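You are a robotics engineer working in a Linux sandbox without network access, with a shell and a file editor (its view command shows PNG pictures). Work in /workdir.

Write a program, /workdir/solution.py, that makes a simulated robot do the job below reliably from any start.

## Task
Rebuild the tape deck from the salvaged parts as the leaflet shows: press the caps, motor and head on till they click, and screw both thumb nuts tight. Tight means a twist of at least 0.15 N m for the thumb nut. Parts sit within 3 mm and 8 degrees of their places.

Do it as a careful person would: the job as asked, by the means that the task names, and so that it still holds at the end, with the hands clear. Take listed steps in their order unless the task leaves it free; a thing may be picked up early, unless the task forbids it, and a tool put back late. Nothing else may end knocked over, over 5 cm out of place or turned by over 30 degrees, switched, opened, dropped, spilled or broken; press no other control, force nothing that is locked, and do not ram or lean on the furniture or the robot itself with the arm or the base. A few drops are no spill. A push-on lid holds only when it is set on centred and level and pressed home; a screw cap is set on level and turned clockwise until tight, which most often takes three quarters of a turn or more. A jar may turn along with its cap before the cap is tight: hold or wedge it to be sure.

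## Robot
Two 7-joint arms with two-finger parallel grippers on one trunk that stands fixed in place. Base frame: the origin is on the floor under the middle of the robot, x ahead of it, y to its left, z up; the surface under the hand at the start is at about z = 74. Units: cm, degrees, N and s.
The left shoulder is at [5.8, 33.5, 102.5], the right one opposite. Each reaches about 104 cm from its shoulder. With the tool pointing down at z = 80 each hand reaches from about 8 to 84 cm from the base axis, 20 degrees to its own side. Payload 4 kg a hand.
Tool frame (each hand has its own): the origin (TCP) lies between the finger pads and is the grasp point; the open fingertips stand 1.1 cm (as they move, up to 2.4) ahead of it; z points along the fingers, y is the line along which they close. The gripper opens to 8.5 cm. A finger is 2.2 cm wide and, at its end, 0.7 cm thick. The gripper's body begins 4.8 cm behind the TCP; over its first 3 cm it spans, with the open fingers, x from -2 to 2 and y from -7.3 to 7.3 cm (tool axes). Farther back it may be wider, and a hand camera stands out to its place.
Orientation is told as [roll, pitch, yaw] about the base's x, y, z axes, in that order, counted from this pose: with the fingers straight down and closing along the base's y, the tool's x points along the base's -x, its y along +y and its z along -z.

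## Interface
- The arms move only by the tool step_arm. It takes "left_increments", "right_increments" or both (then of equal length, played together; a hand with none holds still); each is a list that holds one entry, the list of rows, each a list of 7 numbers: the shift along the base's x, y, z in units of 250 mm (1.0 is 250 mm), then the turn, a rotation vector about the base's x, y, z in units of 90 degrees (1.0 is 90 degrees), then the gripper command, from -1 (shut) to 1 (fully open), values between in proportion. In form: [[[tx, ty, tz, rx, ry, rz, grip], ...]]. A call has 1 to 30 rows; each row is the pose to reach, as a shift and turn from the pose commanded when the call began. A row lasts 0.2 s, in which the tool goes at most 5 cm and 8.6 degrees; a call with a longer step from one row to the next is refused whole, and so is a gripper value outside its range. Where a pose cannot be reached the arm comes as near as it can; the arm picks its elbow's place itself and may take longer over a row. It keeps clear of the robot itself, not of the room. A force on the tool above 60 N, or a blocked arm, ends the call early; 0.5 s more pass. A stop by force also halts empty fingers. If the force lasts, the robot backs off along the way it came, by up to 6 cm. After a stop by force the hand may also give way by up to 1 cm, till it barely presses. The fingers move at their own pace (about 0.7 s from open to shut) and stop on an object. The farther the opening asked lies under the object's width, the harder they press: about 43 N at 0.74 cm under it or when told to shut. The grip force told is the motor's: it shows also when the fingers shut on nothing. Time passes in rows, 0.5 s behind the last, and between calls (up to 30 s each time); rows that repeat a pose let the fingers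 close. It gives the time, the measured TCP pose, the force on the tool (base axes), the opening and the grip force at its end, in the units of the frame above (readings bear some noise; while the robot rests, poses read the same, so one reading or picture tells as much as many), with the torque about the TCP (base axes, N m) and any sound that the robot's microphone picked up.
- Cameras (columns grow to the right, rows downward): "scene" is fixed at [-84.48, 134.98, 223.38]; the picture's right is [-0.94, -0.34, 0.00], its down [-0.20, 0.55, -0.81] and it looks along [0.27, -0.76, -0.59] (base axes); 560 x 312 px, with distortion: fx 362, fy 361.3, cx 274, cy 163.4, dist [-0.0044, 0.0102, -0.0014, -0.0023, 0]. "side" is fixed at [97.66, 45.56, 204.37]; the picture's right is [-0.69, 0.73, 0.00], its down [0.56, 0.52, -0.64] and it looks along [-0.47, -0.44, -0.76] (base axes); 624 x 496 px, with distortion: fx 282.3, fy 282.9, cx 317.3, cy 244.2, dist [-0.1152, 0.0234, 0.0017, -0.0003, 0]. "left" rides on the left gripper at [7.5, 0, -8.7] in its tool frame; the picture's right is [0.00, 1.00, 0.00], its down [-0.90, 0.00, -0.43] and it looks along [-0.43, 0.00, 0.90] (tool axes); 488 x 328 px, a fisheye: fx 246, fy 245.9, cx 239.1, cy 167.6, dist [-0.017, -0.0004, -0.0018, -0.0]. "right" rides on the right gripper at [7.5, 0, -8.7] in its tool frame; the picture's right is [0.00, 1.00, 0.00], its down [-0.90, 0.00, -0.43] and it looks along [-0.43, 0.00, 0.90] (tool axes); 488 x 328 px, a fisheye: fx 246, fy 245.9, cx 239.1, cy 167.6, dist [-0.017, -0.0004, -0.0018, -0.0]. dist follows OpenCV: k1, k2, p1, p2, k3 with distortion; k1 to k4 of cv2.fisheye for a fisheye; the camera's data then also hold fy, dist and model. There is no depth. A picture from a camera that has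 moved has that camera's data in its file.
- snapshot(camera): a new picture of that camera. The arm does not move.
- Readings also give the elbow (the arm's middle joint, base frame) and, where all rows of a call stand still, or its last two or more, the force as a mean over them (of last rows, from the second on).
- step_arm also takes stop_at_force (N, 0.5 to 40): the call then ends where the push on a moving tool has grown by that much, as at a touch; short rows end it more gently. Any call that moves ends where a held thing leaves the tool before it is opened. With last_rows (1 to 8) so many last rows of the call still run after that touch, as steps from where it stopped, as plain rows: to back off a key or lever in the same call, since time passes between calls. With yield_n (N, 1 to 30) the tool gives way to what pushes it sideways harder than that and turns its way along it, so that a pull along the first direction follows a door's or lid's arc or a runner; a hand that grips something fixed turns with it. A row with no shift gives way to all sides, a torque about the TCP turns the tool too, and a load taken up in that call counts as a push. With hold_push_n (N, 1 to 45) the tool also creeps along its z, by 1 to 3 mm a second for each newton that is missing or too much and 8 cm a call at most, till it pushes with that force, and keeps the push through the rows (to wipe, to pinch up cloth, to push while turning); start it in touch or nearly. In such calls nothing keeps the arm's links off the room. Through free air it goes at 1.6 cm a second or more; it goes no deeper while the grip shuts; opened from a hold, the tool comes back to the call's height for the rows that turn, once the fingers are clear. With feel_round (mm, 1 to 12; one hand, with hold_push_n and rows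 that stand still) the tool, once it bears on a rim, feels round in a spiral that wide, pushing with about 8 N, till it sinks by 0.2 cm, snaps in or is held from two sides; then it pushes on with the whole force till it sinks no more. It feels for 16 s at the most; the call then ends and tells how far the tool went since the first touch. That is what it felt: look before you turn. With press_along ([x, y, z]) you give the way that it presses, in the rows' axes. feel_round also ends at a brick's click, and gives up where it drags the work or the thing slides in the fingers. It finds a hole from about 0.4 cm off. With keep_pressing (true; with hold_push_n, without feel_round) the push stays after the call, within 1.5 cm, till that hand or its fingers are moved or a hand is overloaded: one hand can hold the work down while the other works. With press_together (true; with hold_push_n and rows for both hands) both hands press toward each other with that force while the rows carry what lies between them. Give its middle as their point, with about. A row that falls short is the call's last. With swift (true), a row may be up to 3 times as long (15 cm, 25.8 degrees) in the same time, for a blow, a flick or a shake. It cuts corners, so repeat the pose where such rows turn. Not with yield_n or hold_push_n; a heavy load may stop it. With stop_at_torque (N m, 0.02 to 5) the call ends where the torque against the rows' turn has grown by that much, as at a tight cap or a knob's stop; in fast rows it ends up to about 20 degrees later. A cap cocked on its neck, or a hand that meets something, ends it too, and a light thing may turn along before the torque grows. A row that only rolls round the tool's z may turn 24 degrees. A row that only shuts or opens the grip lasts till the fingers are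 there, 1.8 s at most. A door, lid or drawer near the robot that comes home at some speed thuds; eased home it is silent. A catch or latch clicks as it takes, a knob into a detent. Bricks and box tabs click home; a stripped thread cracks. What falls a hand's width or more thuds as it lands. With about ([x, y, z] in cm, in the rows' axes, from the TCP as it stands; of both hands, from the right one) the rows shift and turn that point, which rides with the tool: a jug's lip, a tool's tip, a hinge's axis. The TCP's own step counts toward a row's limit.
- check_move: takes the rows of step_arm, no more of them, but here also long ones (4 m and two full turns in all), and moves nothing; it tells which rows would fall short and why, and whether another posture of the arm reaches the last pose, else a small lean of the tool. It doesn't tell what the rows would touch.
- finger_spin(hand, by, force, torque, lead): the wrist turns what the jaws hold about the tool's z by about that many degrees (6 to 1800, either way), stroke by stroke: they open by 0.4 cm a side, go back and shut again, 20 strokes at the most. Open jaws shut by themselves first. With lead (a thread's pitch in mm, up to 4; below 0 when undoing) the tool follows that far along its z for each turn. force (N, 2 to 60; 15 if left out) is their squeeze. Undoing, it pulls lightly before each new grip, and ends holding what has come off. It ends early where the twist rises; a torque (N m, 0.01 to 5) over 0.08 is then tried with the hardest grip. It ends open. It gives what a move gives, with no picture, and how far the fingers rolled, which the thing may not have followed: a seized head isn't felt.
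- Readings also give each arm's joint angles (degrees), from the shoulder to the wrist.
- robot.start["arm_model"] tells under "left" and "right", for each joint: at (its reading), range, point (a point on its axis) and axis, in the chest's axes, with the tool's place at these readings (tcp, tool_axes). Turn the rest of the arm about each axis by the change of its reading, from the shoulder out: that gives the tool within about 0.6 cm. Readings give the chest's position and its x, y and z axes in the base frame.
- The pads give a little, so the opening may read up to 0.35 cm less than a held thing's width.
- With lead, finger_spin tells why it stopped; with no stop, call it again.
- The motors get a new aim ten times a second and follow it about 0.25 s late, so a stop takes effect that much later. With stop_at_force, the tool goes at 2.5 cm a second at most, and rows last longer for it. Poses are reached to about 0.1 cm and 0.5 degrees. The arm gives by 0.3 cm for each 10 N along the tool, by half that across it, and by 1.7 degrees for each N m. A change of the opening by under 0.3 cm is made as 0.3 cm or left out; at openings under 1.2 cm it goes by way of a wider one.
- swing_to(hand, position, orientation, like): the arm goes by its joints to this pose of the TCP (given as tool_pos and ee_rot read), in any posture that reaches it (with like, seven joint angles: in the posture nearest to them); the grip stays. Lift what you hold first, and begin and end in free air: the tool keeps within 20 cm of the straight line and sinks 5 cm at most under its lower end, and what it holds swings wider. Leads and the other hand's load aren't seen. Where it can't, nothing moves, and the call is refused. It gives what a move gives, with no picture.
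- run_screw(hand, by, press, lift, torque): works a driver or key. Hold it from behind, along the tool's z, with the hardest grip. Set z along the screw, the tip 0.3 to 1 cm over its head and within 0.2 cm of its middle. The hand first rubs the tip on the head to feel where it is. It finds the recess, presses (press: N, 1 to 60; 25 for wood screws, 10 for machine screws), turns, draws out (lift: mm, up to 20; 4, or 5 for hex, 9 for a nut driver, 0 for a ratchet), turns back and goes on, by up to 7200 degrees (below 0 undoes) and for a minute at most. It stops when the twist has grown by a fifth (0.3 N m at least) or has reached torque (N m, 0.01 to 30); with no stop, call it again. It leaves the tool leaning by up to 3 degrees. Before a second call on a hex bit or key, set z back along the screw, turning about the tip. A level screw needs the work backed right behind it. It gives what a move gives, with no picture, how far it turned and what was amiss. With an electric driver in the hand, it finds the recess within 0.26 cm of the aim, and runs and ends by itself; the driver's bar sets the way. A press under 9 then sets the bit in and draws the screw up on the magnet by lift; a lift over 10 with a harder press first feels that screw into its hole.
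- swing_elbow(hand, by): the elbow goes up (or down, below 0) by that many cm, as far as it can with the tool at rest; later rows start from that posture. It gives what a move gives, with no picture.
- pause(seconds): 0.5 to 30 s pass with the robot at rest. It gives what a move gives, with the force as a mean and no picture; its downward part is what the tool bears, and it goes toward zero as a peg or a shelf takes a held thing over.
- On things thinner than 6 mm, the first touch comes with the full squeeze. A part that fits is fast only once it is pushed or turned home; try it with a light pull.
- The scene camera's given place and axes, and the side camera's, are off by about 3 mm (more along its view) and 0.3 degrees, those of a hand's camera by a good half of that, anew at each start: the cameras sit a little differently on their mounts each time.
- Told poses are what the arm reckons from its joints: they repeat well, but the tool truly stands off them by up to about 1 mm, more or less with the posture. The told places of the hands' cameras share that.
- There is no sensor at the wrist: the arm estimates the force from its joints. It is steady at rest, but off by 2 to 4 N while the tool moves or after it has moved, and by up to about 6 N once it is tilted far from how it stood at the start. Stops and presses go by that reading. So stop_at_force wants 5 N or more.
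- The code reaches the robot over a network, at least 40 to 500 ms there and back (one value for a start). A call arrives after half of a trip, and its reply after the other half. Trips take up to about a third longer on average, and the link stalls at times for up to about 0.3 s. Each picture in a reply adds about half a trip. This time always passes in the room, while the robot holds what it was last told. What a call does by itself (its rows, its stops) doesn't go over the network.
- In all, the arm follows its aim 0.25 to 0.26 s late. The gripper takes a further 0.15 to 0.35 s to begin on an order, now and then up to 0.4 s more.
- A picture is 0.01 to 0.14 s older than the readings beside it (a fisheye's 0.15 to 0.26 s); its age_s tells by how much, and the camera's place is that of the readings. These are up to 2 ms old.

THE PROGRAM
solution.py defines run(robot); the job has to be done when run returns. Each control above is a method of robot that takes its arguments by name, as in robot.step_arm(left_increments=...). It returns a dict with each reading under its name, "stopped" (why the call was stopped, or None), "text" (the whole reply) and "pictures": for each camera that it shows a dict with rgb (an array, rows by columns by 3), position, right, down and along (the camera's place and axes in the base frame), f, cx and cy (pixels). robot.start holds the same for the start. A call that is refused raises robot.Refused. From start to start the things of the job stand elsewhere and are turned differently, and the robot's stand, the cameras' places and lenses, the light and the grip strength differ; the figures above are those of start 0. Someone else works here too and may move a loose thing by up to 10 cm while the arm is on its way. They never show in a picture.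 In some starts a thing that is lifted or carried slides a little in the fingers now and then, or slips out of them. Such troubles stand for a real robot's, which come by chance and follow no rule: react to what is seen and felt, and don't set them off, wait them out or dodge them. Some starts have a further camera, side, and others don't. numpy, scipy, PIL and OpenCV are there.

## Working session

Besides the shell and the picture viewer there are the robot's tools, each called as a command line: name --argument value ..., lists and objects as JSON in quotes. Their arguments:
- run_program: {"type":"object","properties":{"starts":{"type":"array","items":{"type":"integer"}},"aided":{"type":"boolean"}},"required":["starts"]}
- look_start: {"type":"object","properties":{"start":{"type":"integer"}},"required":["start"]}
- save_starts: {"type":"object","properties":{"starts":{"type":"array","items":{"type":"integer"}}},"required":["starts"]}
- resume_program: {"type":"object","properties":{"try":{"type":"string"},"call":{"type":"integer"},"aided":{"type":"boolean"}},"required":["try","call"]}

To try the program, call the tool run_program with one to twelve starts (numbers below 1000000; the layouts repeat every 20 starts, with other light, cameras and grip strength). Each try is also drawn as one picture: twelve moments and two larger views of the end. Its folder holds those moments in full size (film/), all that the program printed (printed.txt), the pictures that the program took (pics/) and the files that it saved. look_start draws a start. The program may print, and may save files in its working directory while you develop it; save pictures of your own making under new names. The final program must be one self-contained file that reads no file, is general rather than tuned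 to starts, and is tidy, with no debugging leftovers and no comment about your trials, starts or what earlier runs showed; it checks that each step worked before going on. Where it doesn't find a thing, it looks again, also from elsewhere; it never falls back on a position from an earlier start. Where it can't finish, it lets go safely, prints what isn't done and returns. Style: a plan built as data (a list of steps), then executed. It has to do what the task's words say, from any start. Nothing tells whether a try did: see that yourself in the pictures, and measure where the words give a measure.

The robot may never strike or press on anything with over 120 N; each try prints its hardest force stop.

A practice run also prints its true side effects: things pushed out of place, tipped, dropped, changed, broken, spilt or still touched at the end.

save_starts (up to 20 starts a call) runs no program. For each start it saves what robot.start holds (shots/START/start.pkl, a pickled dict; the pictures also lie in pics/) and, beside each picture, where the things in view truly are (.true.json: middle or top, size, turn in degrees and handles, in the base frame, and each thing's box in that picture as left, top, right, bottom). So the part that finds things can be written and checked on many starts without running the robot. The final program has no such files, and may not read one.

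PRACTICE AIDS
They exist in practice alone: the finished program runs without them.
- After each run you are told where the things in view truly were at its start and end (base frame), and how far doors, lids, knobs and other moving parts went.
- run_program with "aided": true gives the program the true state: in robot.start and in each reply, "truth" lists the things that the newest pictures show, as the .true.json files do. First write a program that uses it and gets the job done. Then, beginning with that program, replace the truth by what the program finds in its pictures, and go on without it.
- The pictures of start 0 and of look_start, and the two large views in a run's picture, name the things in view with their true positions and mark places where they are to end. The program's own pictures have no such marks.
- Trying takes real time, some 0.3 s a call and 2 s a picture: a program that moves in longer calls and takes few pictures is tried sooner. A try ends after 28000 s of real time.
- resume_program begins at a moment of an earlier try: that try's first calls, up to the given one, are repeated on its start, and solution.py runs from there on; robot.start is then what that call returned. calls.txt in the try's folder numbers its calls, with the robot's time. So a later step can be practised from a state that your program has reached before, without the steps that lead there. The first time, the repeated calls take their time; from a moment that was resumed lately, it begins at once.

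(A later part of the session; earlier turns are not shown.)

View /workdir/tmp/v0.png

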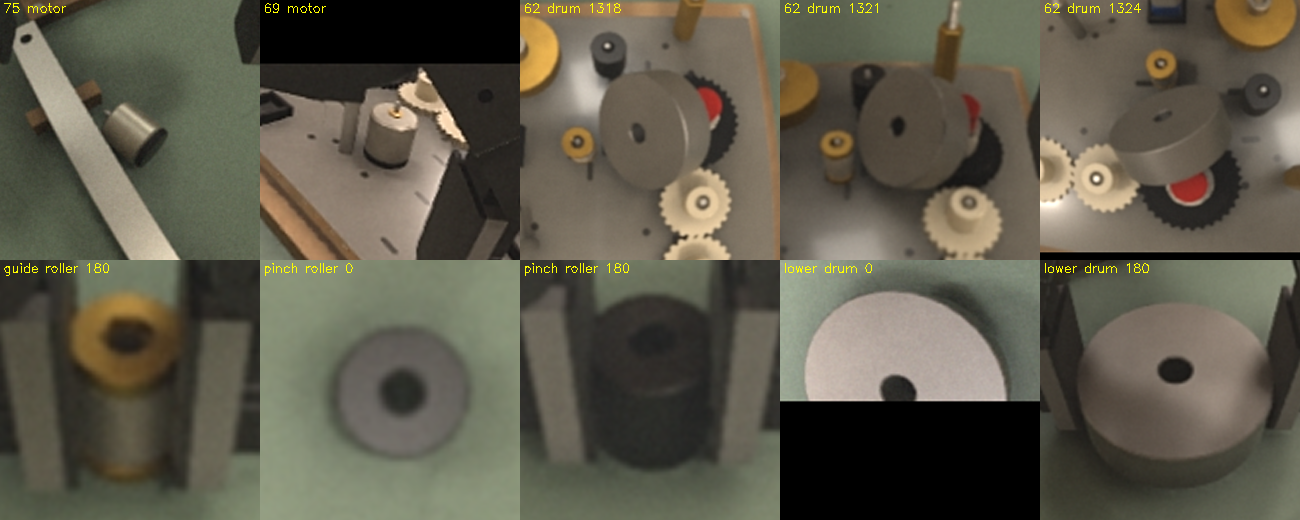

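```bash
cd /workdir && wc -l src/*.py && cat build.sh && cat src/p1_base.py
```

```text
    59 src/arm0.py
    56 src/devtail.py
    22 src/e0.py
   238 src/p1_base.py
   272 src/p2_view.py
   403 src/p3_find.py
   204 src/p4_arm.py
   168 src/p5_bench.py
   268 src/p6_plan.py
   200 src/p7_hands.py
   290 src/p8_work.py
    73 src/x_data.py
    34 src/x_drop.py
     6 src/x_survey.py
  2293 total
#!/bin/sh
# build.sh [dev [extra.py]]
cd /workdir
if [ "$1" = dev ]; then cat src/p[0-9]_*.py src/devtail.py $2 > solution.py; else cat src/p[0-9]_*.py > solution.py; fi
python3 -c "import ast;ast.parse(open('solution.py').read())" && wc -l solution.py
"""Rebuilds the tape deck from its loose parts, in the order of the leaflet.

The hand cameras map the bench, find the chassis and calibrate themselves on the marks of
its plate. PLAN is then worked off: each part is looked at closely, picked, turned upright
or passed on by way of the bench if need be, lowered on to its seat and checked by touch.
Units are cm, degrees and N.
"""
from dataclasses import dataclass
from functools import cache, cached_property, partial
from heapq import heapify, heappop, heappush
from itertools import islice, product
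from typing import NamedTuple

import cv2
import numpy as np
from scipy.optimize import least_squares
from scipy.spatial.transform import Rotation


# ---------------------------------------------------------------- geometry

X, Y, UP = np.eye(3)


def turn(axis, degrees):
    return cv2.Rodrigues(np.asarray(axis, float) * np.radians(degrees))[0]


def wrap(degrees):
    return (degrees + 180.0) % 360.0 - 180.0


def bearing(vector):
    return np.degrees(np.arctan2(vector[1], vector[0]))


def apart(a, b):
    """Distance between two points as seen from above."""
    return float(np.hypot(a[0] - b[0], a[1] - b[1]))


class Pose(NamedTuple):
    pos: np.ndarray
    rot: np.ndarray = np.eye(3)

    def __call__(self, points):
        return np.asarray(points, float) @ self.rot.T + self.pos

    def __matmul__(self, other):
        return Pose(self(other.pos), self.rot @ other.rot)

    def inverse(self):
        return Pose(-self.pos @ self.rot, self.rot.T)

    def shifted(self, by):
        return Pose(self.pos + by, self.rot)


class Solid(NamedTuple):
    """A box, or a cylinder round its z, with the materials of its sides and ends."""
    pose: Pose
    half: np.ndarray
    round: bool
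    side: str = ''
    end: str = ''

    def at(self, pose):
        return self._replace(pose=pose @ self.pose)

    def corners(self):
        return self.pose(np.array(list(product((-1, 1), repeat=3))) * self.half)

    def distance(self, points):
        local = np.abs((points - self.pose.pos) @ self.pose.rot)
        out = local - self.half
        if self.round:
            out[..., :2] = (np.hypot(local[..., 0], local[..., 1]) - self.half[0])[..., None]
            out = out[..., 1:]
        return np.linalg.norm(np.maximum(out, 0), axis=-1) + np.minimum(out.max(-1), 0)

    def skin(self, spacing):
        """Points on the surface."""
        ticks = [np.linspace(-1, 1, int(np.ceil(2 * half / spacing)) + 1) for half in self.half]
        grid = np.array([point for point in product(*ticks) if max(map(abs, point)) == 1])
        if self.round:
            grid[:, :2] *= (np.abs(grid[:, :2]).max(1) / (np.hypot(grid[:, 0], grid[:, 1]) + 1e-9))[:, None]
        return self.pose(grid * self.half)


def block(size_x, size_y, low, high, side='', end='', at=(0, 0)):
    middle = Pose(np.array([*at, (low + high) / 2], float))
    return Solid(middle, np.array([size_x, size_y, high - low]) / 2, False, side, end or side)


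def disc(radius, low, high, side='', end='', at=(0, 0)):
    return block(2 * radius, 2 * radius, low, high, side, end, at)._replace(round=True)


def bore(radius, height, at=(0, 0)):
    return disc(radius, -0.01, height + 0.01, 'hole', at=at)


def placed(solids, pose):
    return [solid.at(pose) for solid in solids]


# ---------------------------------------------------------------- the kit, as the leaflet shows it

class Kind(NamedTuple):
    """A part in its own frame: z up as it sits in the deck, the origin in its underside."""
    name: str
    solids: tuple
    grips: tuple            # (width, lowest, highest) of each stretch that the jaws may hold
    height: float           # of the face that is pressed or felt
    lies: bool = False      # comes lying on its side
    symmetry: int = 15      # a turn about its z that changes nothing
    straddle: float = .95   # the opening at which the fingertips press it, clear of its pin

    @property
    def radius(self):
        return max(solid.half[1] for solid in self.solids)

    @property
    def length(self):
        return max(solid.pose.pos[2] + solid.half[2] for solid in self.solids)


IDLER = Kind('idler gear', (disc(1.65, 0, .5, 'cream'), disc(.8, .5, 2., 'cream'), bore(.32, 2.)),
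             ((1.6, .5, 2.),), 2.)
REEL = Kind('reel table', (disc(2.45, 0, .5, 'black'), disc(2.1, .5, .8, 'black'),
                           disc(1.1, .8, 2.2, 'white'), bore(.33, 2.2)), ((2.2, .8, 2.2),), 2.2)
REEL_CAP = Kind('reel cap', (disc(.8, 0, 1.3, 'red'), bore(.3, .9)), ((1.6, 0, 1.3),), 1.3, straddle=0)
MOTOR = Kind('motor', (disc(1.25, 0, .4, 'black'), disc(1.24, .4, 2.8, 'steel'),
                       disc(.1, 2.8, 3.6, 'steel')), ((2.5, .75, 2.8),), 2.8, lies=True)
CAM = Kind('cam gear', (disc(2.25, 0, .6, 'white'), disc(1.8, .6, .9, 'white'),
                        disc(.85, .9, 2.1, 'white'), bore(.33, 2.1)), ((1.7, .9, 2.1),), 2.1)
FLYWHEEL = Kind('flywheel', (disc(2.4, 0, 1.2, 'brass'), disc(.7, 1.2, 2.2, 'steel'), bore(.33, 2.2)),
                ((4.8, 0, 1.2), (1.4, 1.2, 2.2)), 2.2)
HEAD = Kind('audio head', (block(1.6, 1.6, 0, 1.3, 'blue'), block(1.5, 1.5, 1.3, 2.6, 'steel')),
            ((1.6, .75, 2.6),), 2.6, lies=True, symmetry=90, straddle=0)
PINCH = Kind('pinch roller', (disc(.95, 0, 2.1, 'black'), bore(.3, 2.1)), ((1.9, 0, 2.1),), 2.1)
GUIDE = Kind('guide roller', (disc(.75, 0, .25, 'brass'), disc(.68, .25, 2.15, 'white'),
                              disc(.75, 2.15, 2.4, 'brass'), bore(.29, 2.4)), ((1.5, 0, 2.4),), 2.4)
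LOWER_DRUM = Kind('lower drum', (disc(2.7, 0, 1.8, 'steel'), bore(.44, 1.8)), ((5.4, 0, 1.8),), 1.8, straddle=1.6)
UPPER_DRUM = Kind('upper drum', (disc(2.7, 0, 1.55, 'steel'), disc(2., 1.55, 1.6, 'green'),
                                 bore(.44, 1.6)), ((5.4, 0, 1.6),), 1.6, straddle=1.6)
DRUM_CAP = Kind('drum cap', (disc(1.1, 0, 1.4, 'yellow'), bore(.38, 1.)), ((2.2, 0, 1.4),), 1.4, straddle=0)
BRACE = Kind('cross brace', (block(26, 2, 0, .8, 'steel'), bore(.36, .8, (-11.8, 0)),
                             bore(.36, .8, (11.8, 0))), ((2., -.55, .8),), .8, symmetry=180)
NUT = Kind('thumb nut', (disc(.8, 0, .3, 'brass'), disc(1.27, .3, 1.5, 'brass'), bore(.33, 1.5)),
           ((2.5, .1, 1.5),), 1.5)


class Step(NamedTuple):
    """One part and its seat in the chassis frame (origin: the middle of the plate's top)."""
    kind: Kind
    seat: tuple             # where the part's origin ends
    rim: float              # height of the pin's tip or the socket's rim
    finish: str             # 'rest', 'click' or 'screw'

    @property
    def entry(self):
        """How far the part sinks from where it meets the rim."""
        return self.rim - self.seat[2]


PLAN = [
    Step(IDLER, (-4, 1.8, 0), 2.1, 'rest'),
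    Step(IDLER, (-4, -1.8, 0), 2.1, 'rest'),
    Step(REEL, (-4, 6.2, 0), 3.15, 'rest'),
    Step(REEL, (-4, -6.2, 0), 3.15, 'rest'),
    Step(REEL_CAP, (-4, 6.2, 2.25), 3.15, 'click'),
    Step(REEL_CAP, (-4, -6.2, 2.25), 3.15, 'click'),
    Step(MOTOR, (0, 10.5, 0), .7, 'click'),
    Step(CAM, (5.4, 9.5, 0), 2.2, 'rest'),
    Step(FLYWHEEL, (5.6, -10, 0), 3., 'rest'),
    Step(HEAD, (6.2, -4.8, 0), .7, 'click'),
    Step(PINCH, (.45, -9.8, 0), 2.4, 'rest'),
    Step(GUIDE, (1.8, 5.8, 0), 2.55, 'rest'),
    Step(GUIDE, (1.8, -4.8, 0), 2.55, 'rest'),
    Step(LOWER_DRUM, (4.4, .5, 0), 4.45, 'rest'),
    Step(UPPER_DRUM, (4.4, .5, 1.8), 4.45, 'rest'),
    Step(DRUM_CAP, (4.4, .5, 3.45), 4.45, 'click'),
    Step(BRACE, (-4, 0, 4.), 5.9, 'rest'),
    Step(NUT, (-4, 11.8, 4.8), 5.9, 'screw'),
    Step(NUT, (-4, -11.8, 4.8), 5.9, 'screw'),
]
KINDS = list({step.kind.name: step.kind for step in PLAN}.values())

PLATE_HEIGHT = 2.6
BOARD = block(19.6, 29.6, -PLATE_HEIGHT, -1.3)
CHASSIS = (
    [BOARD, block(17, 26, -1.3, 0), disc(1.6, 0, .7, at=(0, 10.5)),
     block(2.25, 2.25, 0, .7, at=(6.2, -4.8))]
    + [disc(radius, 0, top, at=(-4, y)) for y in (-11.8, 11.8) for radius, top in ((.6, 4.), (.25, 5.9))]
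    + [disc(.3, 0, step.rim, at=step.seat[:2]) for step in PLAN if step.seat[2] == 0 and step.rim > 1])
CRADLE_HEIGHT = 1.4     # the brace comes lying on a cradle
CRADLE = ([block(1.2, 4.2, -CRADLE_HEIGHT, 0, at=(x, 0)) for x in (-6.5, 6.5)]
          + [block(13, 1.6, -CRADLE_HEIGHT, -.8)])

# Dark marks on the plate: x, y and half the length of a slot (0 for a dot).
MARKS = np.array([
    (7.01, 9.41, 0), (6.01, 9.26, 0), (4.73, 2.58, 0), (4.3, -.47, 0), (5.29, -1.4, 0), (6.19, -7.31, 0),
    (-.04, -7.66, 0), (-1.49, -.34, 0), (-3.58, -2.3, 0), (-2.87, -10.89, 0), (-4.28, -9.11, 0),
    (-6.56, 4.31, 0), (6.79, 7.05, .375), (3.07, 5.32, .375), (-.19, 3.34, .375), (-2.44, 5, .375),
    (2.44, -4.78, .375), (1.41, -3.67, .375), (.63, -5, .375), (.92, -8.76, .375), (-1.77, -9.46, .375),
    (-5.37, -4.48, .375), (-5.9, 6.72, .375)])


# ---------------------------------------------------------------- the gripper's shape

def fingertip(opening):
    """How far the fingertips stand ahead of the TCP."""
    return np.sqrt(5.7 ** 2 - (opening / 2 - .6) ** 2) - 3.28


def finger_solids(opening):
    """Pads, ribs, knuckles and links in the tool frame."""
    tip, gap, solids = fingertip(opening), opening / 2, []
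    for inner, outer, wide, low, high in ((gap, gap + .75, 2.2, tip - .8, tip),
                                          (gap, gap + 1.4, 2.2, tip - 3.8, tip - .8),
                                          (gap, min(gap + 3.5, 7.3), 3.2, tip - 5.2, tip - 3.8),
                                          (min(gap, 1.6), min(gap + 5.2, 7.3), 3.9, -5.2, tip - 5.2)):
        solids += [block(wide, outer - inner, low, high, at=(0, side * (inner + outer) / 2))
                   for side in (-1, 1)]
    return solids


BODY = [block(4, 14.6, -7.8, -5.2), block(7.4, 5, -11.5, -7.2, at=(6, 0)), disc(4.2, -11.5, -7.8)]
WRIST = disc(4.9, -37, -11.5)


@cache
def hand_skin(*openings):
    """Points on the fingers at each of these openings, and on the body, the camera and the wrist."""
    fingers = [solid.skin(.55 if number < 4 else 1.) for opening in openings
               for number, solid in enumerate(finger_solids(opening))]
    return np.concatenate(fingers + [solid.skin(1.1) for solid in BODY] + [WRIST.skin(1.5)])
```

```bash
cd /workdir && cat src/p2_view.py
```

```text
# ---------------------------------------------------------------- pictures

class Hits(NamedTuple):
    faces: np.ndarray       # 0 for none, else 1 + 3 * solid + axis of the face; negative in a backdrop
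    depths: np.ndarray


def cast(eye, rays, solids, backdrop=None):
    """Which face each ray meets first, and how far away."""
    nearest = backdrop.depths.copy() if backdrop else np.full(rays.shape[:-1], np.inf, np.float32)
    faces = -backdrop.faces if backdrop else np.zeros(rays.shape[:-1], np.int16)
    flat = rays.reshape(-1, 3).T
    for number, solid in enumerate(solids):
        origin = ((eye - solid.pose.pos) @ solid.pose.rot).astype(np.float32)
        way = (solid.pose.rot.T.astype(np.float32) @ flat).reshape(3, *nearest.shape)
        half = solid.half.astype(np.float32)
        with np.errstate(divide='ignore', invalid='ignore'):
            spans = {axis: (-origin[axis] / way[axis], half[axis] / np.abs(way[axis]))
                     for axis in ((2,) if solid.round else (0, 1, 2))}
            if solid.round:
                level = way[0] ** 2 + way[1] ** 2
                miss = origin[0] * way[1] - origin[1] * way[0]
                spans[0] = (-(origin[0] * way[0] + origin[1] * way[1]) / level,
                            np.sqrt(half[0] ** 2 * level - miss ** 2) / level)
            enter = np.max([middle - span for middle, span in spans.values()], axis=0)
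            leave = np.min([middle + span for middle, span in spans.values()], axis=0)
            hit = (enter < leave) & (enter > 0) & (enter < nearest)
            for axis, (middle, span) in spans.items():
                faces[hit & (middle - span == enter)] = 1 + 3 * number + axis
        nearest[hit] = enter[hit]
    return Hits(faces, nearest)


def blur(image, sigma):
    return cv2.GaussianBlur(np.asarray(image, np.float32), (0, 0), sigma)


def grow(mask, pixels):
    shape = cv2.getStructuringElement(cv2.MORPH_ELLIPSE, (2 * pixels + 1,) * 2)
    return cv2.dilate(mask.astype(np.uint8), shape) > 0


def shrink(mask, pixels):
    return ~grow(~mask, pixels)


def peak(scores):
    return np.unravel_index(np.argmax(scores), scores.shape)


def lattice(half_x, half_y, step):
    """Level points round the origin; x grows with the rows and y with the columns."""
    x, y = (np.arange(-round(half / step), round(half / step) + 1) * step for half in (half_x, half_y))
    return np.stack(np.broadcast_arrays(x[:, None], y[None], 0.), -1)


class Camera:
    """A hand's fisheye, with the correction to its told mount and the tint that it gives the bench."""

    def __init__(self, picture):
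        self.focal = np.array([picture['f'], picture['fy']])
        self.centre = np.array([picture['cx'], picture['cy']])
        self.series = np.r_[np.array(picture['dist'])[3::-1], 1.]
        self.mount = np.zeros(6)
        self.tint = None
        rows, columns = picture['rgb'].shape[:2]
        offsets = (np.stack(np.meshgrid(np.arange(columns), np.arange(rows)), -1) - self.centre) / self.focal
        angle = bent = np.maximum(np.linalg.norm(offsets, axis=-1), 1e-9)
        for _ in range(6):
            angle = bent / np.polyval(self.series, angle ** 2)
        self.rays = np.dstack([offsets * (np.sin(angle) / bent)[..., None], np.cos(angle)]).astype(np.float32)
        self.lit = bent * self.focal[0] < columns / 2 - 8

    def pixels(self, local):
        off = np.maximum(np.hypot(local[..., 0], local[..., 1]), 1e-9)
        angle = np.arctan2(off, local[..., 2])
        scale = angle * np.polyval(self.series, np.minimum(angle, 1.6) ** 2) / off
        return local[..., :2] * scale[..., None] * self.focal + self.centre


class View:
    """One picture from a hand camera, with the tool's pose and opening when it was taken."""

    def __init__(self, camera, picture, offset, tool, opening):
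        self.camera, self.tool, self.opening = camera, tool, opening
        self.rgb = np.asarray(picture['rgb'], np.float32)
        axes = np.array([picture['right'], picture['down'], picture['along']]).T
        self.told = Pose(picture['position'] + offset, Rotation.from_matrix(axes).as_matrix())

    @property
    def pose(self):
        mount = self.camera.mount
        return self.told @ Pose(mount[:3], turn(mount[3:], 1))

    @property
    def eye(self):
        return self.pose.pos

    def pixels(self, points):
        return self.camera.pixels(self.pose.inverse()(points))

    def rays(self, window=np.s_[:, :]):
        return self.camera.rays[window] @ self.pose.rot.T.astype(np.float32)

    def on_level(self, window, z):
        """Where the rays of some pixels meet the height z."""
        rays = self.rays(window)
        return self.eye + rays * ((z - self.eye[2]) / np.minimum(rays[..., 2:], -1e-3))

    def sample(self, image, points, smooth=cv2.INTER_LINEAR):
        at = self.pixels(points).astype(np.float32)
        return cv2.remap(np.asarray(image, np.float32), at[..., 0], at[..., 1], smooth)

    def window(self, points, margin):
        at = self.pixels(points).reshape(-1, 2)
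        size = self.rgb.shape[1::-1]
        low = np.clip(at.min(0) - margin, 0, size).astype(int)
        high = np.clip(at.max(0) + margin + 1, 0, size).astype(int)
        return np.s_[low[1]:high[1], low[0]:high[0]]

    def outline(self, solids):
        """The pixels that these solids cover."""
        covered = np.zeros(self.rgb.shape[:2], bool)
        for solid in solids:
            corners = solid.corners()
            window = self.window((corners[:, None] + corners[None]) / 2, 5)
            if covered[window].size:
                covered[window] |= cast(self.eye, self.rays(window), [solid]).faces > 0
        return covered

    @cached_property
    def clear(self):
        """The pixels that show the room, not the gripper or the lens's rim."""
        lit = self.camera.lit.copy()
        lit[[0, -1]] = False
        return lit & ~grow(self.outline(placed(finger_solids(self.opening) + BODY[:1], self.tool)), 3)

    def sees(self, point):
        return self.sample(self.clear, np.reshape(point, (1, -1, 3)))[0] > .99

    @cached_property
    def colour(self):
        """Log brightness, red to green and blue to green."""
        red, green, blue = np.log(blur(self.rgb, .8) + 4).transpose(2, 0, 1)
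        return np.dstack([green, red - green, blue - green])

    @cached_property
    def tone(self):
        """The colour relative to that of the bare bench round about."""
        bench = self.clear & (np.linalg.norm(self.colour[..., 1:] - self.camera.tint, axis=-1) < .07)
        usual = np.r_[np.median(self.colour[bench, 0]) if bench.any() else 4.6, self.camera.tint]
        bench = shrink(bench & (np.abs(self.colour[..., 0] - usual[0]) < .7), 2)
        near = blur(self.colour * bench[..., None], 10) + .01 * usual
        return (self.colour - near / (blur(bench, 10) + .01)[..., None]).astype(np.float32)

    @cached_property
    def bare(self):
        """The pixels that look like the bare bench."""
        light, red, blue = self.tone.transpose(2, 0, 1)
        return self.clear & (np.hypot(red, blue) < .085) & (light > -.6) & (light < .3)

    def same_as(self, earlier, z):
        """The pixels that show what an earlier view from the same place showed, but for some shade."""
        old, nearby = earlier.sample(earlier.colour, self.on_level(np.s_[:, :], z)), np.ones((3, 3))
        change = self.colour - np.clip(self.colour, cv2.erode(old, nearby), cv2.dilate(old, nearby))
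        return (np.hypot(change[..., 1], change[..., 2]) < .05) & (np.abs(change[..., 0] + .05) < .13)

    def jaw_middle(self):
        """How far along the tool's y the fingers have closed off centre, by their mirror line."""
        step, slack = .03, 20
        flank = lattice(1.5, self.opening / 2 + 1.8, step)[..., ::-1] + (1.1, 0, -1.5)
        edges = np.abs(cv2.Sobel(self.sample(self.colour[..., 0], self.tool(flank)), cv2.CV_32F, 1, 0))
        scores = cv2.matchTemplate(edges, edges[:, ::-1][:, slack:-slack].copy(), cv2.TM_CCOEFF_NORMED)[0]
        return (np.argmax(scores) - slack) * step / 2


def bench_tint(views, z):
    """The commonest tint of what lies below the camera."""
    tints = np.concatenate([view.colour[view.clear & (view.rays()[..., 2] < -.6)
                                        & (view.on_level(np.s_[:, :], z)[..., 0] > 25)][:, 1:]
                            for view in views])
    counts, red, blue = np.histogram2d(*tints.T, bins=200, range=[(-1, 1)] * 2)
    row, column = peak(blur(counts, 1.5))
    return np.array([red[row], blue[column]]) + .005


# ---------------------------------------------------------------- finding the chassis

def mark_shade(points, marks):
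    """1 where the plate's marks are, 0 elsewhere."""
    dx = points[..., 0, None] - marks[:, 0]
    dy = np.maximum(np.abs(points[..., 1, None] - marks[:, 1]) - marks[:, 2], 0)
    edge = np.hypot(dx, dy) - np.where(marks[:, 2] > 0, .175, .225)
    return np.clip(.5 - edge.min(-1) / .2, 0, 1).astype(np.float32)


def match_plate(view, guess):
    """Lays the pattern of marks and sockets over one view near a guess; gives (likeness, pose)."""
    step, slack = .1, 20
    face = lattice(8, 12.5, step)
    pattern = mark_shade(face, MARKS)
    for socket in CHASSIS[2:4]:
        depth = socket._replace(half=socket.half + 9 * UP).distance(face)
        pattern[(depth < 0) & (depth > -.4)] = 1
    pattern = blur(pattern, 1) - blur(pattern, 6)
    light, best = view.colour[..., 0], (0., guess)
    for yaw in np.r_[-6:7:1.5, 174:187:1.5]:
        pose = guess @ Pose(np.zeros(3), turn(UP, yaw))
        points = pose(lattice(8 + slack * step, 12.5 + slack * step, step))
        plate = view.sample(light, points)
        dark = np.clip(blur(plate, 6) - plate, -.1, .3) * shrink(view.sample(view.clear, points) > .99, 6)
        scores = cv2.matchTemplate(dark.astype(np.float32), pattern, cv2.TM_CCOEFF_NORMED)
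        row, column = peak(scores)
        if scores[row, column] > best[0]:
            best = (scores[row, column], Pose(pose([(row - slack) * step, (column - slack) * step, 0]), pose.rot))
    return best


def find_marks(view, deck):
    """The marks that a view shows near where the chassis's pose puts them: (point, pixel) pairs."""
    step, slack, found = .04, 9, []
    light = view.rgb.mean(-1)
    for x, y, long in MARKS:
        patch = deck(lattice(.48 + slack * step, .48 + long + slack * step, step) + (x, y, 0))
        if not view.sees(patch[::8, ::8]).all():
            continue
        shade = blur(mark_shade(lattice(.48, .48 + long, step), np.array([(0, 0, long)])), 1.2)
        scores = cv2.matchTemplate(view.sample(light, patch, cv2.INTER_CUBIC), -shade, cv2.TM_CCOEFF_NORMED)
        row, column = peak(scores)
        if scores[row, column] < .82 or not (0 < row < 2 * slack and 0 < column < 2 * slack):
            continue
        lines = scores[row - 1:row + 2, column], scores[row, column - 1:column + 2]
        fine = [(a - c) / (2 * (a - 2 * b + c)) for a, b, c in lines]
        off = (np.array([row, column]) + fine - slack) * step
        found.append(((x, y, 0), view.pixels(deck([x + off[0], y + off[1], 0]))))
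    return found


def deck_error(view, deck):
    """How far the plate's marks appear from where the chassis's pose puts them."""
    errors = []
    for mark, pixel in find_marks(view, deck):
        here, *beside = view.pixels(deck(mark) + np.array([0 * X, X, Y]) / 10)
        errors.append(np.r_[np.linalg.solve((beside - here).T, pixel - here) / 10, 0])
    return np.median(errors, axis=0) * len(errors) / (len(errors) + 1) if errors else np.zeros(3)


def calibrate(sightings, deck, height_doubt):
    """Fits the chassis's pose and the camera's mount to (view, marks) pairs; gives the pose, or None."""
    sightings = [(view, *map(np.array, zip(*marks))) for view, marks in sightings if len(marks) >= 6]
    if len(sightings) < 4:
        return None
    camera = sightings[0][0].camera
    doubt = np.r_[.16, .16, .3, .17, .17, .17, 9, 9, height_doubt, .1, .1, 9, [.02] * 3 * len(sightings)]

    def moved(values):
        return Pose(deck.pos + values[6:9], turn(values[9:12], 1) @ deck.rot)

    def misfit(values):
        camera.mount = values[:6]
        errors = [view.pixels(moved(values)(points) + wobble) - pixels
                  for (view, points, pixels), wobble in zip(sightings, values[12:].reshape(-1, 3))]
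        errors = np.concatenate(errors).ravel() / .25
        return np.r_[errors / (1 + errors ** 2 / 4) ** .25, values / doubt]

    fit = least_squares(misfit, np.r_[camera.mount, np.zeros(len(doubt) - 6)])
    camera.mount = fit.x[:6]
    if np.median(np.abs(fit.fun[:-len(doubt)])) > 1.5:
        return None
    return Pose(moved(fit.x).pos, turn(UP, bearing(moved(fit.x).rot[:, 0])))
```

```bash
cd /workdir && cat src/p3_find.py
```

```text
# ---------------------------------------------------------------- finding the parts

class Overlay:
    """Lays models over the part of a view round some points, among the known solids there."""

    def __init__(self, view, points, around):
        window = view.window(points, 6)
        self.picture, self.clear, self.eye = view.rgb[window], view.clear[window][..., None], view.eye
        self.empty = self.clear.sum() < 30
        if not self.empty:
            self.rays = cv2.resize(view.rays(window), None, fx=3, fy=3)
            self.backdrop = cast(self.eye, self.rays, around)

    def shares(self, solids, labels=None):
        """The faces that show, and how much of each pixel each of them covers."""
        faces = cast(self.eye, self.rays, solids, self.backdrop).faces
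        labels = np.unique(faces) if labels is None else labels
        masks = [cv2.resize((faces == label).astype(np.float32), self.picture.shape[1::-1],
                            interpolation=cv2.INTER_AREA) for label in labels]
        return labels, np.array([blur(mask, .8) for mask in masks])[..., None]

    def paint(self, solids):
        """Gives each face the smooth colours of the picture there: (faces, colours, what is left over)."""
        labels, share = self.shares(solids)
        colours = np.array([blur(self.picture * weight, 2.5) / (blur(weight, 2.5)[..., None] + 1e-12)
                            for weight in share ** 4 * self.clear + 1e-5 * share])
        return labels, colours, self.picture - (share * colours).sum(0)

    def misfit(self, solids):
        """How much of the picture's edges a model leaves unexplained."""
        if self.empty:
            return 0.
        return (np.log(60 + (self.paint(solids)[2] ** 2).sum(-1, keepdims=True)) * self.clear).sum()

    def pull(self, solids_at, amounts):
        """How the picture's edges pull at a model that depends on some amounts: the normal equations."""
        if self.empty:
            return np.zeros((len(amounts), len(amounts) + 1))
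        labels, colours, error = self.paint(solids_at(amounts))
        slopes = [((self.shares(solids_at(amounts + step), labels)[1]
                    - self.shares(solids_at(amounts - step), labels)[1]) * colours).sum(0) / 2
                  for step in np.eye(len(amounts))]
        weight = self.clear / (20 + blur((error ** 2).sum(-1), 2))[..., None]
        return np.tensordot(slopes * weight, slopes + [error], ([1, 2, 3],) * 2)


def refine(views, kind, pose, freedoms, around=()):
    """Moves a part's model along the given freedoms till its edges lie on those of the pictures.

    A freedom is a (shift, turn) pair: a small step, with the turn about the part's middle.
    """
    def moved(amounts):
        shift, spin = np.tensordot(amounts, np.array(freedoms), 1)
        middle, rot = pose(UP * kind.length / 2), turn(spin, 1)
        return Pose(middle + shift + rot @ (pose.pos - middle), rot @ pose.rot)

    def solids_at(amounts):
        return placed(kind.solids, moved(amounts))

    around = [solid for solid in around if solid.distance(pose.pos) < kind.radius + 5]
    amounts = np.zeros(len(freedoms))
    for _ in range(9):
        corners = np.concatenate([solid.corners() for solid in solids_at(amounts)])
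        pull = sum(Overlay(view, corners, around).pull(solids_at, amounts) for view in views)
        step = np.linalg.solve(pull[:, :-1] + .05 * np.eye(len(freedoms)), pull[:, -1])
        amounts += np.clip(1.3 * step, -3, 3)
        if np.abs(step).max() < .08:
            break
    return moved(amounts)


def sliding(kind, pose):
    """The freedoms of a part that rests on a level surface."""
    still = np.zeros(3)
    freedoms = [(.04 * X, still), (.04 * Y, still)]
    if not kind.solids[0].round or abs(pose.rot[2, 2]) < .99:
        freedoms.append((still, UP * 2.5 / max(kind.solids[0].half[0], kind.length / 2)))
    return freedoms


# Each material's tone against the bench: mean and spread of (brightness, red, blue).
MATERIALS = {
    'black': ((-.78, .09, .08), (.40, .09, .09)), 'hole': ((-.80, .17, .00), (.45, .16, .28)),
    'white': ((.28, .15, .04), (.35, .05, .05)), 'cream': ((.30, .18, -.04), (.30, .05, .05)),
    'steel': ((.10, .15, .04), (.60, .07, .07)), 'brass': ((.10, .31, -.46), (.50, .10, .17)),
    'yellow': ((.15, .27, -.88), (.45, .09, .28)), 'red': ((-.80, 1.0, .03), (.40, .45, .12)),
    'green': ((-.26, -.48, -.33), (.35, .22, .16)), 'blue': ((-.42, -.10, .47), (.30, .17, .22)),
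}


def material_fits(tone):
    """For each material, how well it fits each pixel, from 0 to 1."""
    return {name: np.exp(-(((tone - mean) / spread) ** 2).sum(-1) / 2) for name, (mean, spread) in MATERIALS.items()}


def materials(solids):
    return {material for solid in solids for material in (solid.side, solid.end)} - {''}


def kind_fit(fits, kind):
    """How well each pixel fits any of a kind's materials."""
    return np.max([fits[name] for name in materials(kind.solids) - {'hole'}], axis=0)


@dataclass(eq=False)
class Part:
    kind: Kind
    pose: Pose
    seen_from: float = 99.          # distance of the look that placed it
    astray: bool = False            # it has fallen on to other things and lies anyhow
    examined: bool = False          # it has been looked at from several sides

    @property
    def middle(self):
        return self.pose(UP * self.kind.length / 2)

    @property
    def lean(self):
        """Degrees by which its axis is off the upright."""
        return np.degrees(np.arccos(np.clip(self.pose.rot[2, 2], -1, 1)))

    @property
    def solids(self):
        return placed(self.kind.solids, self.pose)

    @property
    def grips(self):
        """Its usual grips and, unless it stands as it should, its flange."""
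        radius, low, high = *profile(self.kind)[0], profile(self.kind)[1, 1]
        needs_flange = (self.astray or self.lean > 1) and 2 * radius > self.kind.grips[0][0] + .5
        return self.kind.grips + ((2 * radius, low, high),) * bool(needs_flange)


def profile(kind):
    """The corners (radius, height) of a part's section."""
    return np.array([(solid.half[1], solid.pose.pos[2] + end * solid.half[2])
                     for solid in kind.solids if solid.side != 'hole' for end in (-1, 1)])


def resting(kind, spot, z, heading=0., lean=0.):
    """The pose of a part whose middle is over the spot, leaning toward the heading, on a level at z."""
    rot = turn(UP, heading) @ turn(Y, lean)
    sine, cosine = np.sin(np.radians(lean)), np.cos(np.radians(lean))
    origin = np.array([*spot[:2], 0.]) - rot[:, 2] * kind.length / 2
    origin[2] = z - (profile(kind) @ (-sine, cosine)).min()
    return Pose(origin, rot)


def leans(kind, fallen):
    """The angles off the upright at which a part may rest on a level."""
    if not fallen:
        return [0., 90.] if kind.lies else [0.]
    radius, top = profile(kind)[-1]
    shoulder = profile(kind)[profile(kind)[:, 0] > kind.radius - .1][:, 1].max()
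    found = [0., 90.] if shoulder > 1 else [0.]
    if top - shoulder > .7:                         # on its rim and its hub
        found.append(90 + np.degrees(np.arctan2(kind.radius - radius, top - shoulder)))
    return found + ([] if kind in (PINCH, GUIDE, LOWER_DRUM, MOTOR) else [180.])


class Evidence:
    """How well each material fits the pixels of a view round a spot."""

    def __init__(self, view, usable, centre, reach):
        self.view = view
        box = block(2 * reach, 2 * reach, -1.5, 2.5).at(Pose(centre))
        self.window = view.window(box.corners(), 2)
        self.scale = view.camera.focal[0] / np.linalg.norm(centre - view.eye)
        self.slack = int(1.5 * self.scale) + 2
        self.rays, self.usable = view.rays(self.window), usable[self.window]
        self.bare = view.bare[self.window]
        self.fits = material_fits(view.tone[self.window])

    def layers(self, part, around=()):
        """The part's picture as (mask, score of each pixel) for each face."""
        solids, eye = part.solids, self.view.eye
        faces = cast(eye, self.rays, solids, cast(eye, self.rays, around)).faces
        for label in np.unique(faces[faces > 0]):
            solid, axis = solids[(label - 1) // 3], (label - 1) % 3
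            material = solid.end if axis == 2 else solid.side
            faces_up = abs(solid.pose.rot[2, axis]) > .7 if axis == 2 or not solid.round else False
            mirrors_bench = material in ('steel', 'brass') and not faces_up
            fit = self.fits[material]
            score = np.where(self.bare, -.15 if mirrors_bench else .85 * fit - 1, .15 + fit)
            yield faces == label, score * self.usable

    def best_shift(self, part):
        """Slides the part over the picture; gives (score in square cm, the part at its best place)."""
        layers = list(self.layers(part))
        if not layers:
            return 0., part
        rows, columns = np.nonzero(np.any([mask for mask, _ in layers], axis=0))
        top, bottom, left, right, pad = rows.min(), rows.max() + 1, columns.min(), columns.max() + 1, self.slack
        total = sum(cv2.matchTemplate(np.pad(score, pad)[top:bottom + 2 * pad, left:right + 2 * pad].astype(np.float32),
                                      mask[top:bottom, left:right].astype(np.float32), cv2.TM_CCORR)
                    for mask, score in layers)
        row, column = peak(total)
        u, v = self.view.pixels(part.middle)
        size = np.array(self.view.rgb.shape[:2]) - 1
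        pixels = np.clip(np.round([(v, u), (v + row - pad, u + column - pad)]), 0, size).astype(int)
        before, after = self.view.on_level(tuple(pixels.T), part.middle[2])
        return total[row, column] / self.scale ** 2, Part(part.kind, part.pose.shifted(after - before))

    def judge(self, part):
        """The share of the part that is in view, its mean score and how bare its surroundings are."""
        layers = list(self.layers(part))
        if not layers:
            return 0., 0., 0.
        mask = np.any([mask for mask, _ in layers], axis=0)
        ring = grow(mask, 6) & ~grow(mask, 3) & self.usable
        shown = max((mask & self.usable).sum(), 1)
        return (shown / mask.sum(), sum(score[mask].sum() for mask, score in layers) / shown,
                self.bare[ring].mean() if ring.any() else 0.)


def headings(kind, lean):
    """The ways that a part with this lean may face."""
    return range(0, 360, 20) if lean % 180 else (0, 30, 60) if kind is HEAD else (0,)


def identify(view, usable, centre, level, kinds, fallen):
    """The part that explains a blob best, or None."""
    evidence = Evidence(view, usable, centre, 4.6)
    guesses = [Part(kind, resting(kind, centre, level, heading, lean))
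               for kind in kinds for lean in leans(kind, kind.name in fallen) for heading in headings(kind, lean)]
    ranked = sorted(map(evidence.best_shift, guesses), key=lambda pair: -pair[0])
    ranked = [evidence.best_shift(part) for _, part in ranked[:4]]
    part = max(ranked, key=lambda pair: pair[0])[1]
    shown, fit, alone = evidence.judge(part)
    part.seen_from = np.linalg.norm(part.middle - view.eye) / max(shown, .1) ** 2
    return part if shown > .55 and fit > .3 and alone > .5 else None


def likeliest(sights, kind, places):
    """The place at which several (view, usable pixels) best show the colours of a kind."""
    votes = 0
    for view, usable in sights:
        likely = np.where(view.bare, -.2, kind_fit(material_fits(view.tone), kind))
        votes += view.sample(blur(likely * usable, 7 * kind.radius), places)
    return places[peak(votes)]


class Locator:
    """Works out from several (view, usable pixels) how a part lies that may have fallen any way up."""

    def __init__(self, sights, kind, centre, around):
        self.kind, self.centre = kind, centre
        self.around = [solid for solid in around if solid.distance(centre) < kind.radius + 4]
        sights = [(view, usable) for view, usable in sights if view.sees(centre)[0]]
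        self.evidence = [Evidence(view, usable, centre, kind.radius + 2.5) for view, usable in sights]
        self.views = [view for view, _ in sights[-4:]]
        box = block(*[2 * kind.radius + 3] * 2, -kind.radius - 1, kind.radius + 1).at(Pose(centre))
        self.overlays = [Overlay(view, box.corners(), self.around) for view in self.views]
        self.unexplained = [overlay.misfit([]) for overlay in self.overlays]

    def slid(self, part):
        """The part where the colours of all views put it; one that rests on a level stays on it."""
        scores, shifted = zip(*(evidence.best_shift(part) for evidence in self.evidence))
        middles, weights = np.array([each.middle for each in shifted]), np.maximum(scores, 1e-3)
        middle = np.average(middles, 0, weights)
        if part.astray:
            sights = middles - [evidence.view.eye for evidence in self.evidence]
            across = [weight * (np.eye(3) - np.outer(way, way) / (way @ way)) for way, weight in zip(sights, weights)]
            middle = np.linalg.solve(sum(across), sum(map(np.matmul, across, middles)))
        return Part(self.kind, part.pose.shifted(middle - part.middle), astray=part.astray)

    def colour_score(self, part):
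        return sum(score[mask].sum() / evidence.scale ** 2
                   for evidence in self.evidence for mask, score in evidence.layers(part, self.around))

    def edge_score(self, part):
        gains = [before - overlay.misfit(part.solids) for overlay, before in zip(self.overlays, self.unexplained)]
        return sum(gain * np.linalg.norm(self.centre - view.eye) / view.camera.focal[0]
                   for gain, view in zip(gains, self.views))

    def score(self, part, level):
        """How well a pose explains colours and edges; less if it floats, cuts into things or rests on no level."""
        skin = part.pose(np.concatenate([solid.skin(.3) for solid in self.kind.solids]))
        gap = min([skin[:, 2].min() - level] + [solid.distance(skin).min() for solid in self.around])
        return (self.edge_score(part) + 3 * self.colour_score(part)) * np.exp(min(0, .2 - abs(gap)) - .1 * part.astray)

    def fitted(self, guesses, count):
        """The few guesses that suit the colours best, laid on to the edges."""
        for keep in (4 * count, count):
            guesses = sorted(map(self.slid, guesses), key=self.colour_score)[-keep:]
        return [self.refined(part) for part in guesses]

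    def refined(self, part):
        freedoms = sliding(self.kind, part.pose)
        if part.astray:
            still, axes = np.zeros(3), part.pose.rot.T[:3 if self.kind is HEAD else 2]
            freedoms = [(.04 * axis, still) for axis in (X, Y, UP)] + [(still, 2 * axis) for axis in axes]
        part.pose = refine(self.views, self.kind, part.pose, freedoms, self.around)
        return part

    def candidates(self, levels, fallen):
        """Ways in which the part may rest on one of the levels or, having fallen, on other things."""
        kind, centre, found = self.kind, self.centre, []
        for level, lean in product(levels, leans(kind, fallen)):
            found += self.fitted([Part(kind, resting(kind, centre, level, heading, lean))
                                  for heading in headings(kind, lean)], 2 if lean % 180 else 1)
            if lean == 90:
                turned = resting(kind, found[-1].middle, level, bearing(-found[-1].pose.rot[:, 2]), lean)
                found.append(self.refined(Part(kind, turned)))
        if fallen and any(solid.distance(centre) < kind.radius + 1 for solid in self.around):
            for band in ((0, 20), (40, 60), (80, 100), (120, 140), (160, 180)):
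                rots = [turn(UP, heading) @ turn(Y, lean) for lean in band for heading in headings(kind, lean)]
                found += self.fitted([Part(kind, Pose(centre - rot[:, 2] * kind.length / 2, rot), astray=True)
                                      for rot in rots], 2)
        return found

    def best(self, levels, fallen):
        """(score, part) for the best candidate, or (0, None); the first level is the bench's."""
        if len(self.views) < 2:
            return 0., None
        score, part = max(((self.score(part, levels[0]), part) for part in self.candidates(levels, fallen)),
                          key=lambda pair: pair[0])
        shown, fit, _ = np.transpose([evidence.judge(part) for evidence in self.evidence])
        size = self.kind.radius + self.kind.length / 2
        if shown @ fit <= .25 * shown.sum() or self.edge_score(part) < 4 * size * len(self.views):
            return 0., None
        raised = part.middle[2] > levels[0] + PLATE_HEIGHT + .3
        return score, Part(self.kind, part.pose, 15, part.astray or raised, examined=True)


def find_rectangle(score, step, half, rim, yaws):
    """Where a rectangle lies that scores 1 inside and -1 round about: (fit up to 1, cell, yaw)."""
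    reach = np.hypot(*half) + rim
    cells, best = lattice(reach, reach, step), (-1., None, None)
    for yaw in yaws:
        out = (np.abs(cells @ turn(UP, yaw))[..., :2] - half).max(-1)
        inside, around = out < 0, (out > step) & (out < rim)
        shape = (inside / inside.sum() - around / around.sum()) / 2
        fits = cv2.filter2D(score.astype(np.float32), -1, shape.astype(np.float32), borderType=cv2.BORDER_CONSTANT)
        if fits.max() > best[0]:
            best = (fits.max(), peak(fits), yaw)
    return best


def find_brace(view, usable, level):
    """The cross brace in one view, with its underside at this level, or None."""
    step = .3
    points = lattice(36, 36, step) + (*view.tool.pos[:2], level + BRACE.length)
    score = view.sample(np.where(view.bare, -1., 1.) * usable, points)
    fit, cell, yaw = find_rectangle(score, step, BRACE.solids[0].half[:2], 1.3, range(0, 180, 2))
    pose = Pose(points[cell] - BRACE.length * UP, turn(UP, yaw))
    return Part(BRACE, pose, np.linalg.norm(pose.pos - view.eye) / fit) if fit > .6 else None


class BenchMap:
    """A map from above of where the bare bench has been seen, and of what stands tall on it."""
    STEP = .25
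    CORNER = np.array([5., -95.])
    SHAPE = (480, 720)

    def __init__(self):
        cells = np.indices(self.SHAPE).transpose(1, 2, 0)
        self.points = np.dstack([cells * self.STEP + self.CORNER, np.zeros(self.SHAPE)])
        self.bare = np.zeros(self.SHAPE, bool)
        self.room = self.inland = np.full(self.SHAPE, 99.)

    def at(self, layer, points):
        cells = np.round((np.asarray(points)[..., :2] - self.CORNER) / self.STEP).astype(int)
        cells = np.clip(cells, 0, np.array(self.SHAPE) - 1)
        return layer[cells[..., 0], cells[..., 1]]

    def spread(self, mask):
        """Distance of each cell from the mask."""
        return cv2.distanceTransform((~mask).astype(np.uint8), cv2.DIST_L2, 5) * self.STEP

    def add(self, view, level):
        self.bare |= view.sample(shrink(view.bare, 1), self.points + level * UP) > .9

    def settle(self, known=()):
        """Works out the bench's extent and the distance to tall things other than the known ones."""
        _, labels, stats, _ = cv2.connectedComponentsWithStats(grow(shrink(self.bare, 2), 2).astype(np.uint8))
        bare = labels == 1 + np.argmax(stats[1:, cv2.CC_STAT_AREA])
        surface = self.spread(self.spread(bare) > 4.5) > 4.4
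        extent = np.zeros(self.SHAPE, np.uint8)
        cv2.fillConvexPoly(extent, cv2.convexHull(cv2.findNonZero(bare.astype(np.uint8))), 1)
        for solid in known:
            surface |= solid.distance(self.points + solid.pose.pos[2] * UP) < 2.5
        tall = (extent > 0) & ~surface
        tall = self.spread(self.spread(~tall) > 2) <= 2
        for _ in range(10):                         # gives the corners back
            tall |= grow(tall, 1) & ~self.bare
        self.room = self.spread(tall)
        self.inland = self.spread(~surface | tall)


def find_deck(bench_map, views, level):
    """The chassis's pose: a gap in the bare bench of its board's size, with the plate's marks in it."""
    score = np.where(bench_map.bare, -1., 1.)[::2, ::2]
    for _ in range(3):
        _, cell, yaw = find_rectangle(score, 2 * bench_map.STEP, BOARD.half[:2], 3, range(0, 180, 4))
        guess = Pose(bench_map.points[::2, ::2][cell] + (level + PLATE_HEIGHT) * UP, turn(UP, yaw))
        likeness, deck = max((match_plate(view, guess) for view in views), key=lambda pair: pair[0])
        if likeness > .35:
            return deck
        score[BOARD.at(guess).distance(bench_map.points[::2, ::2] + (level + .5) * UP) < 0] = -1
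    return None
```

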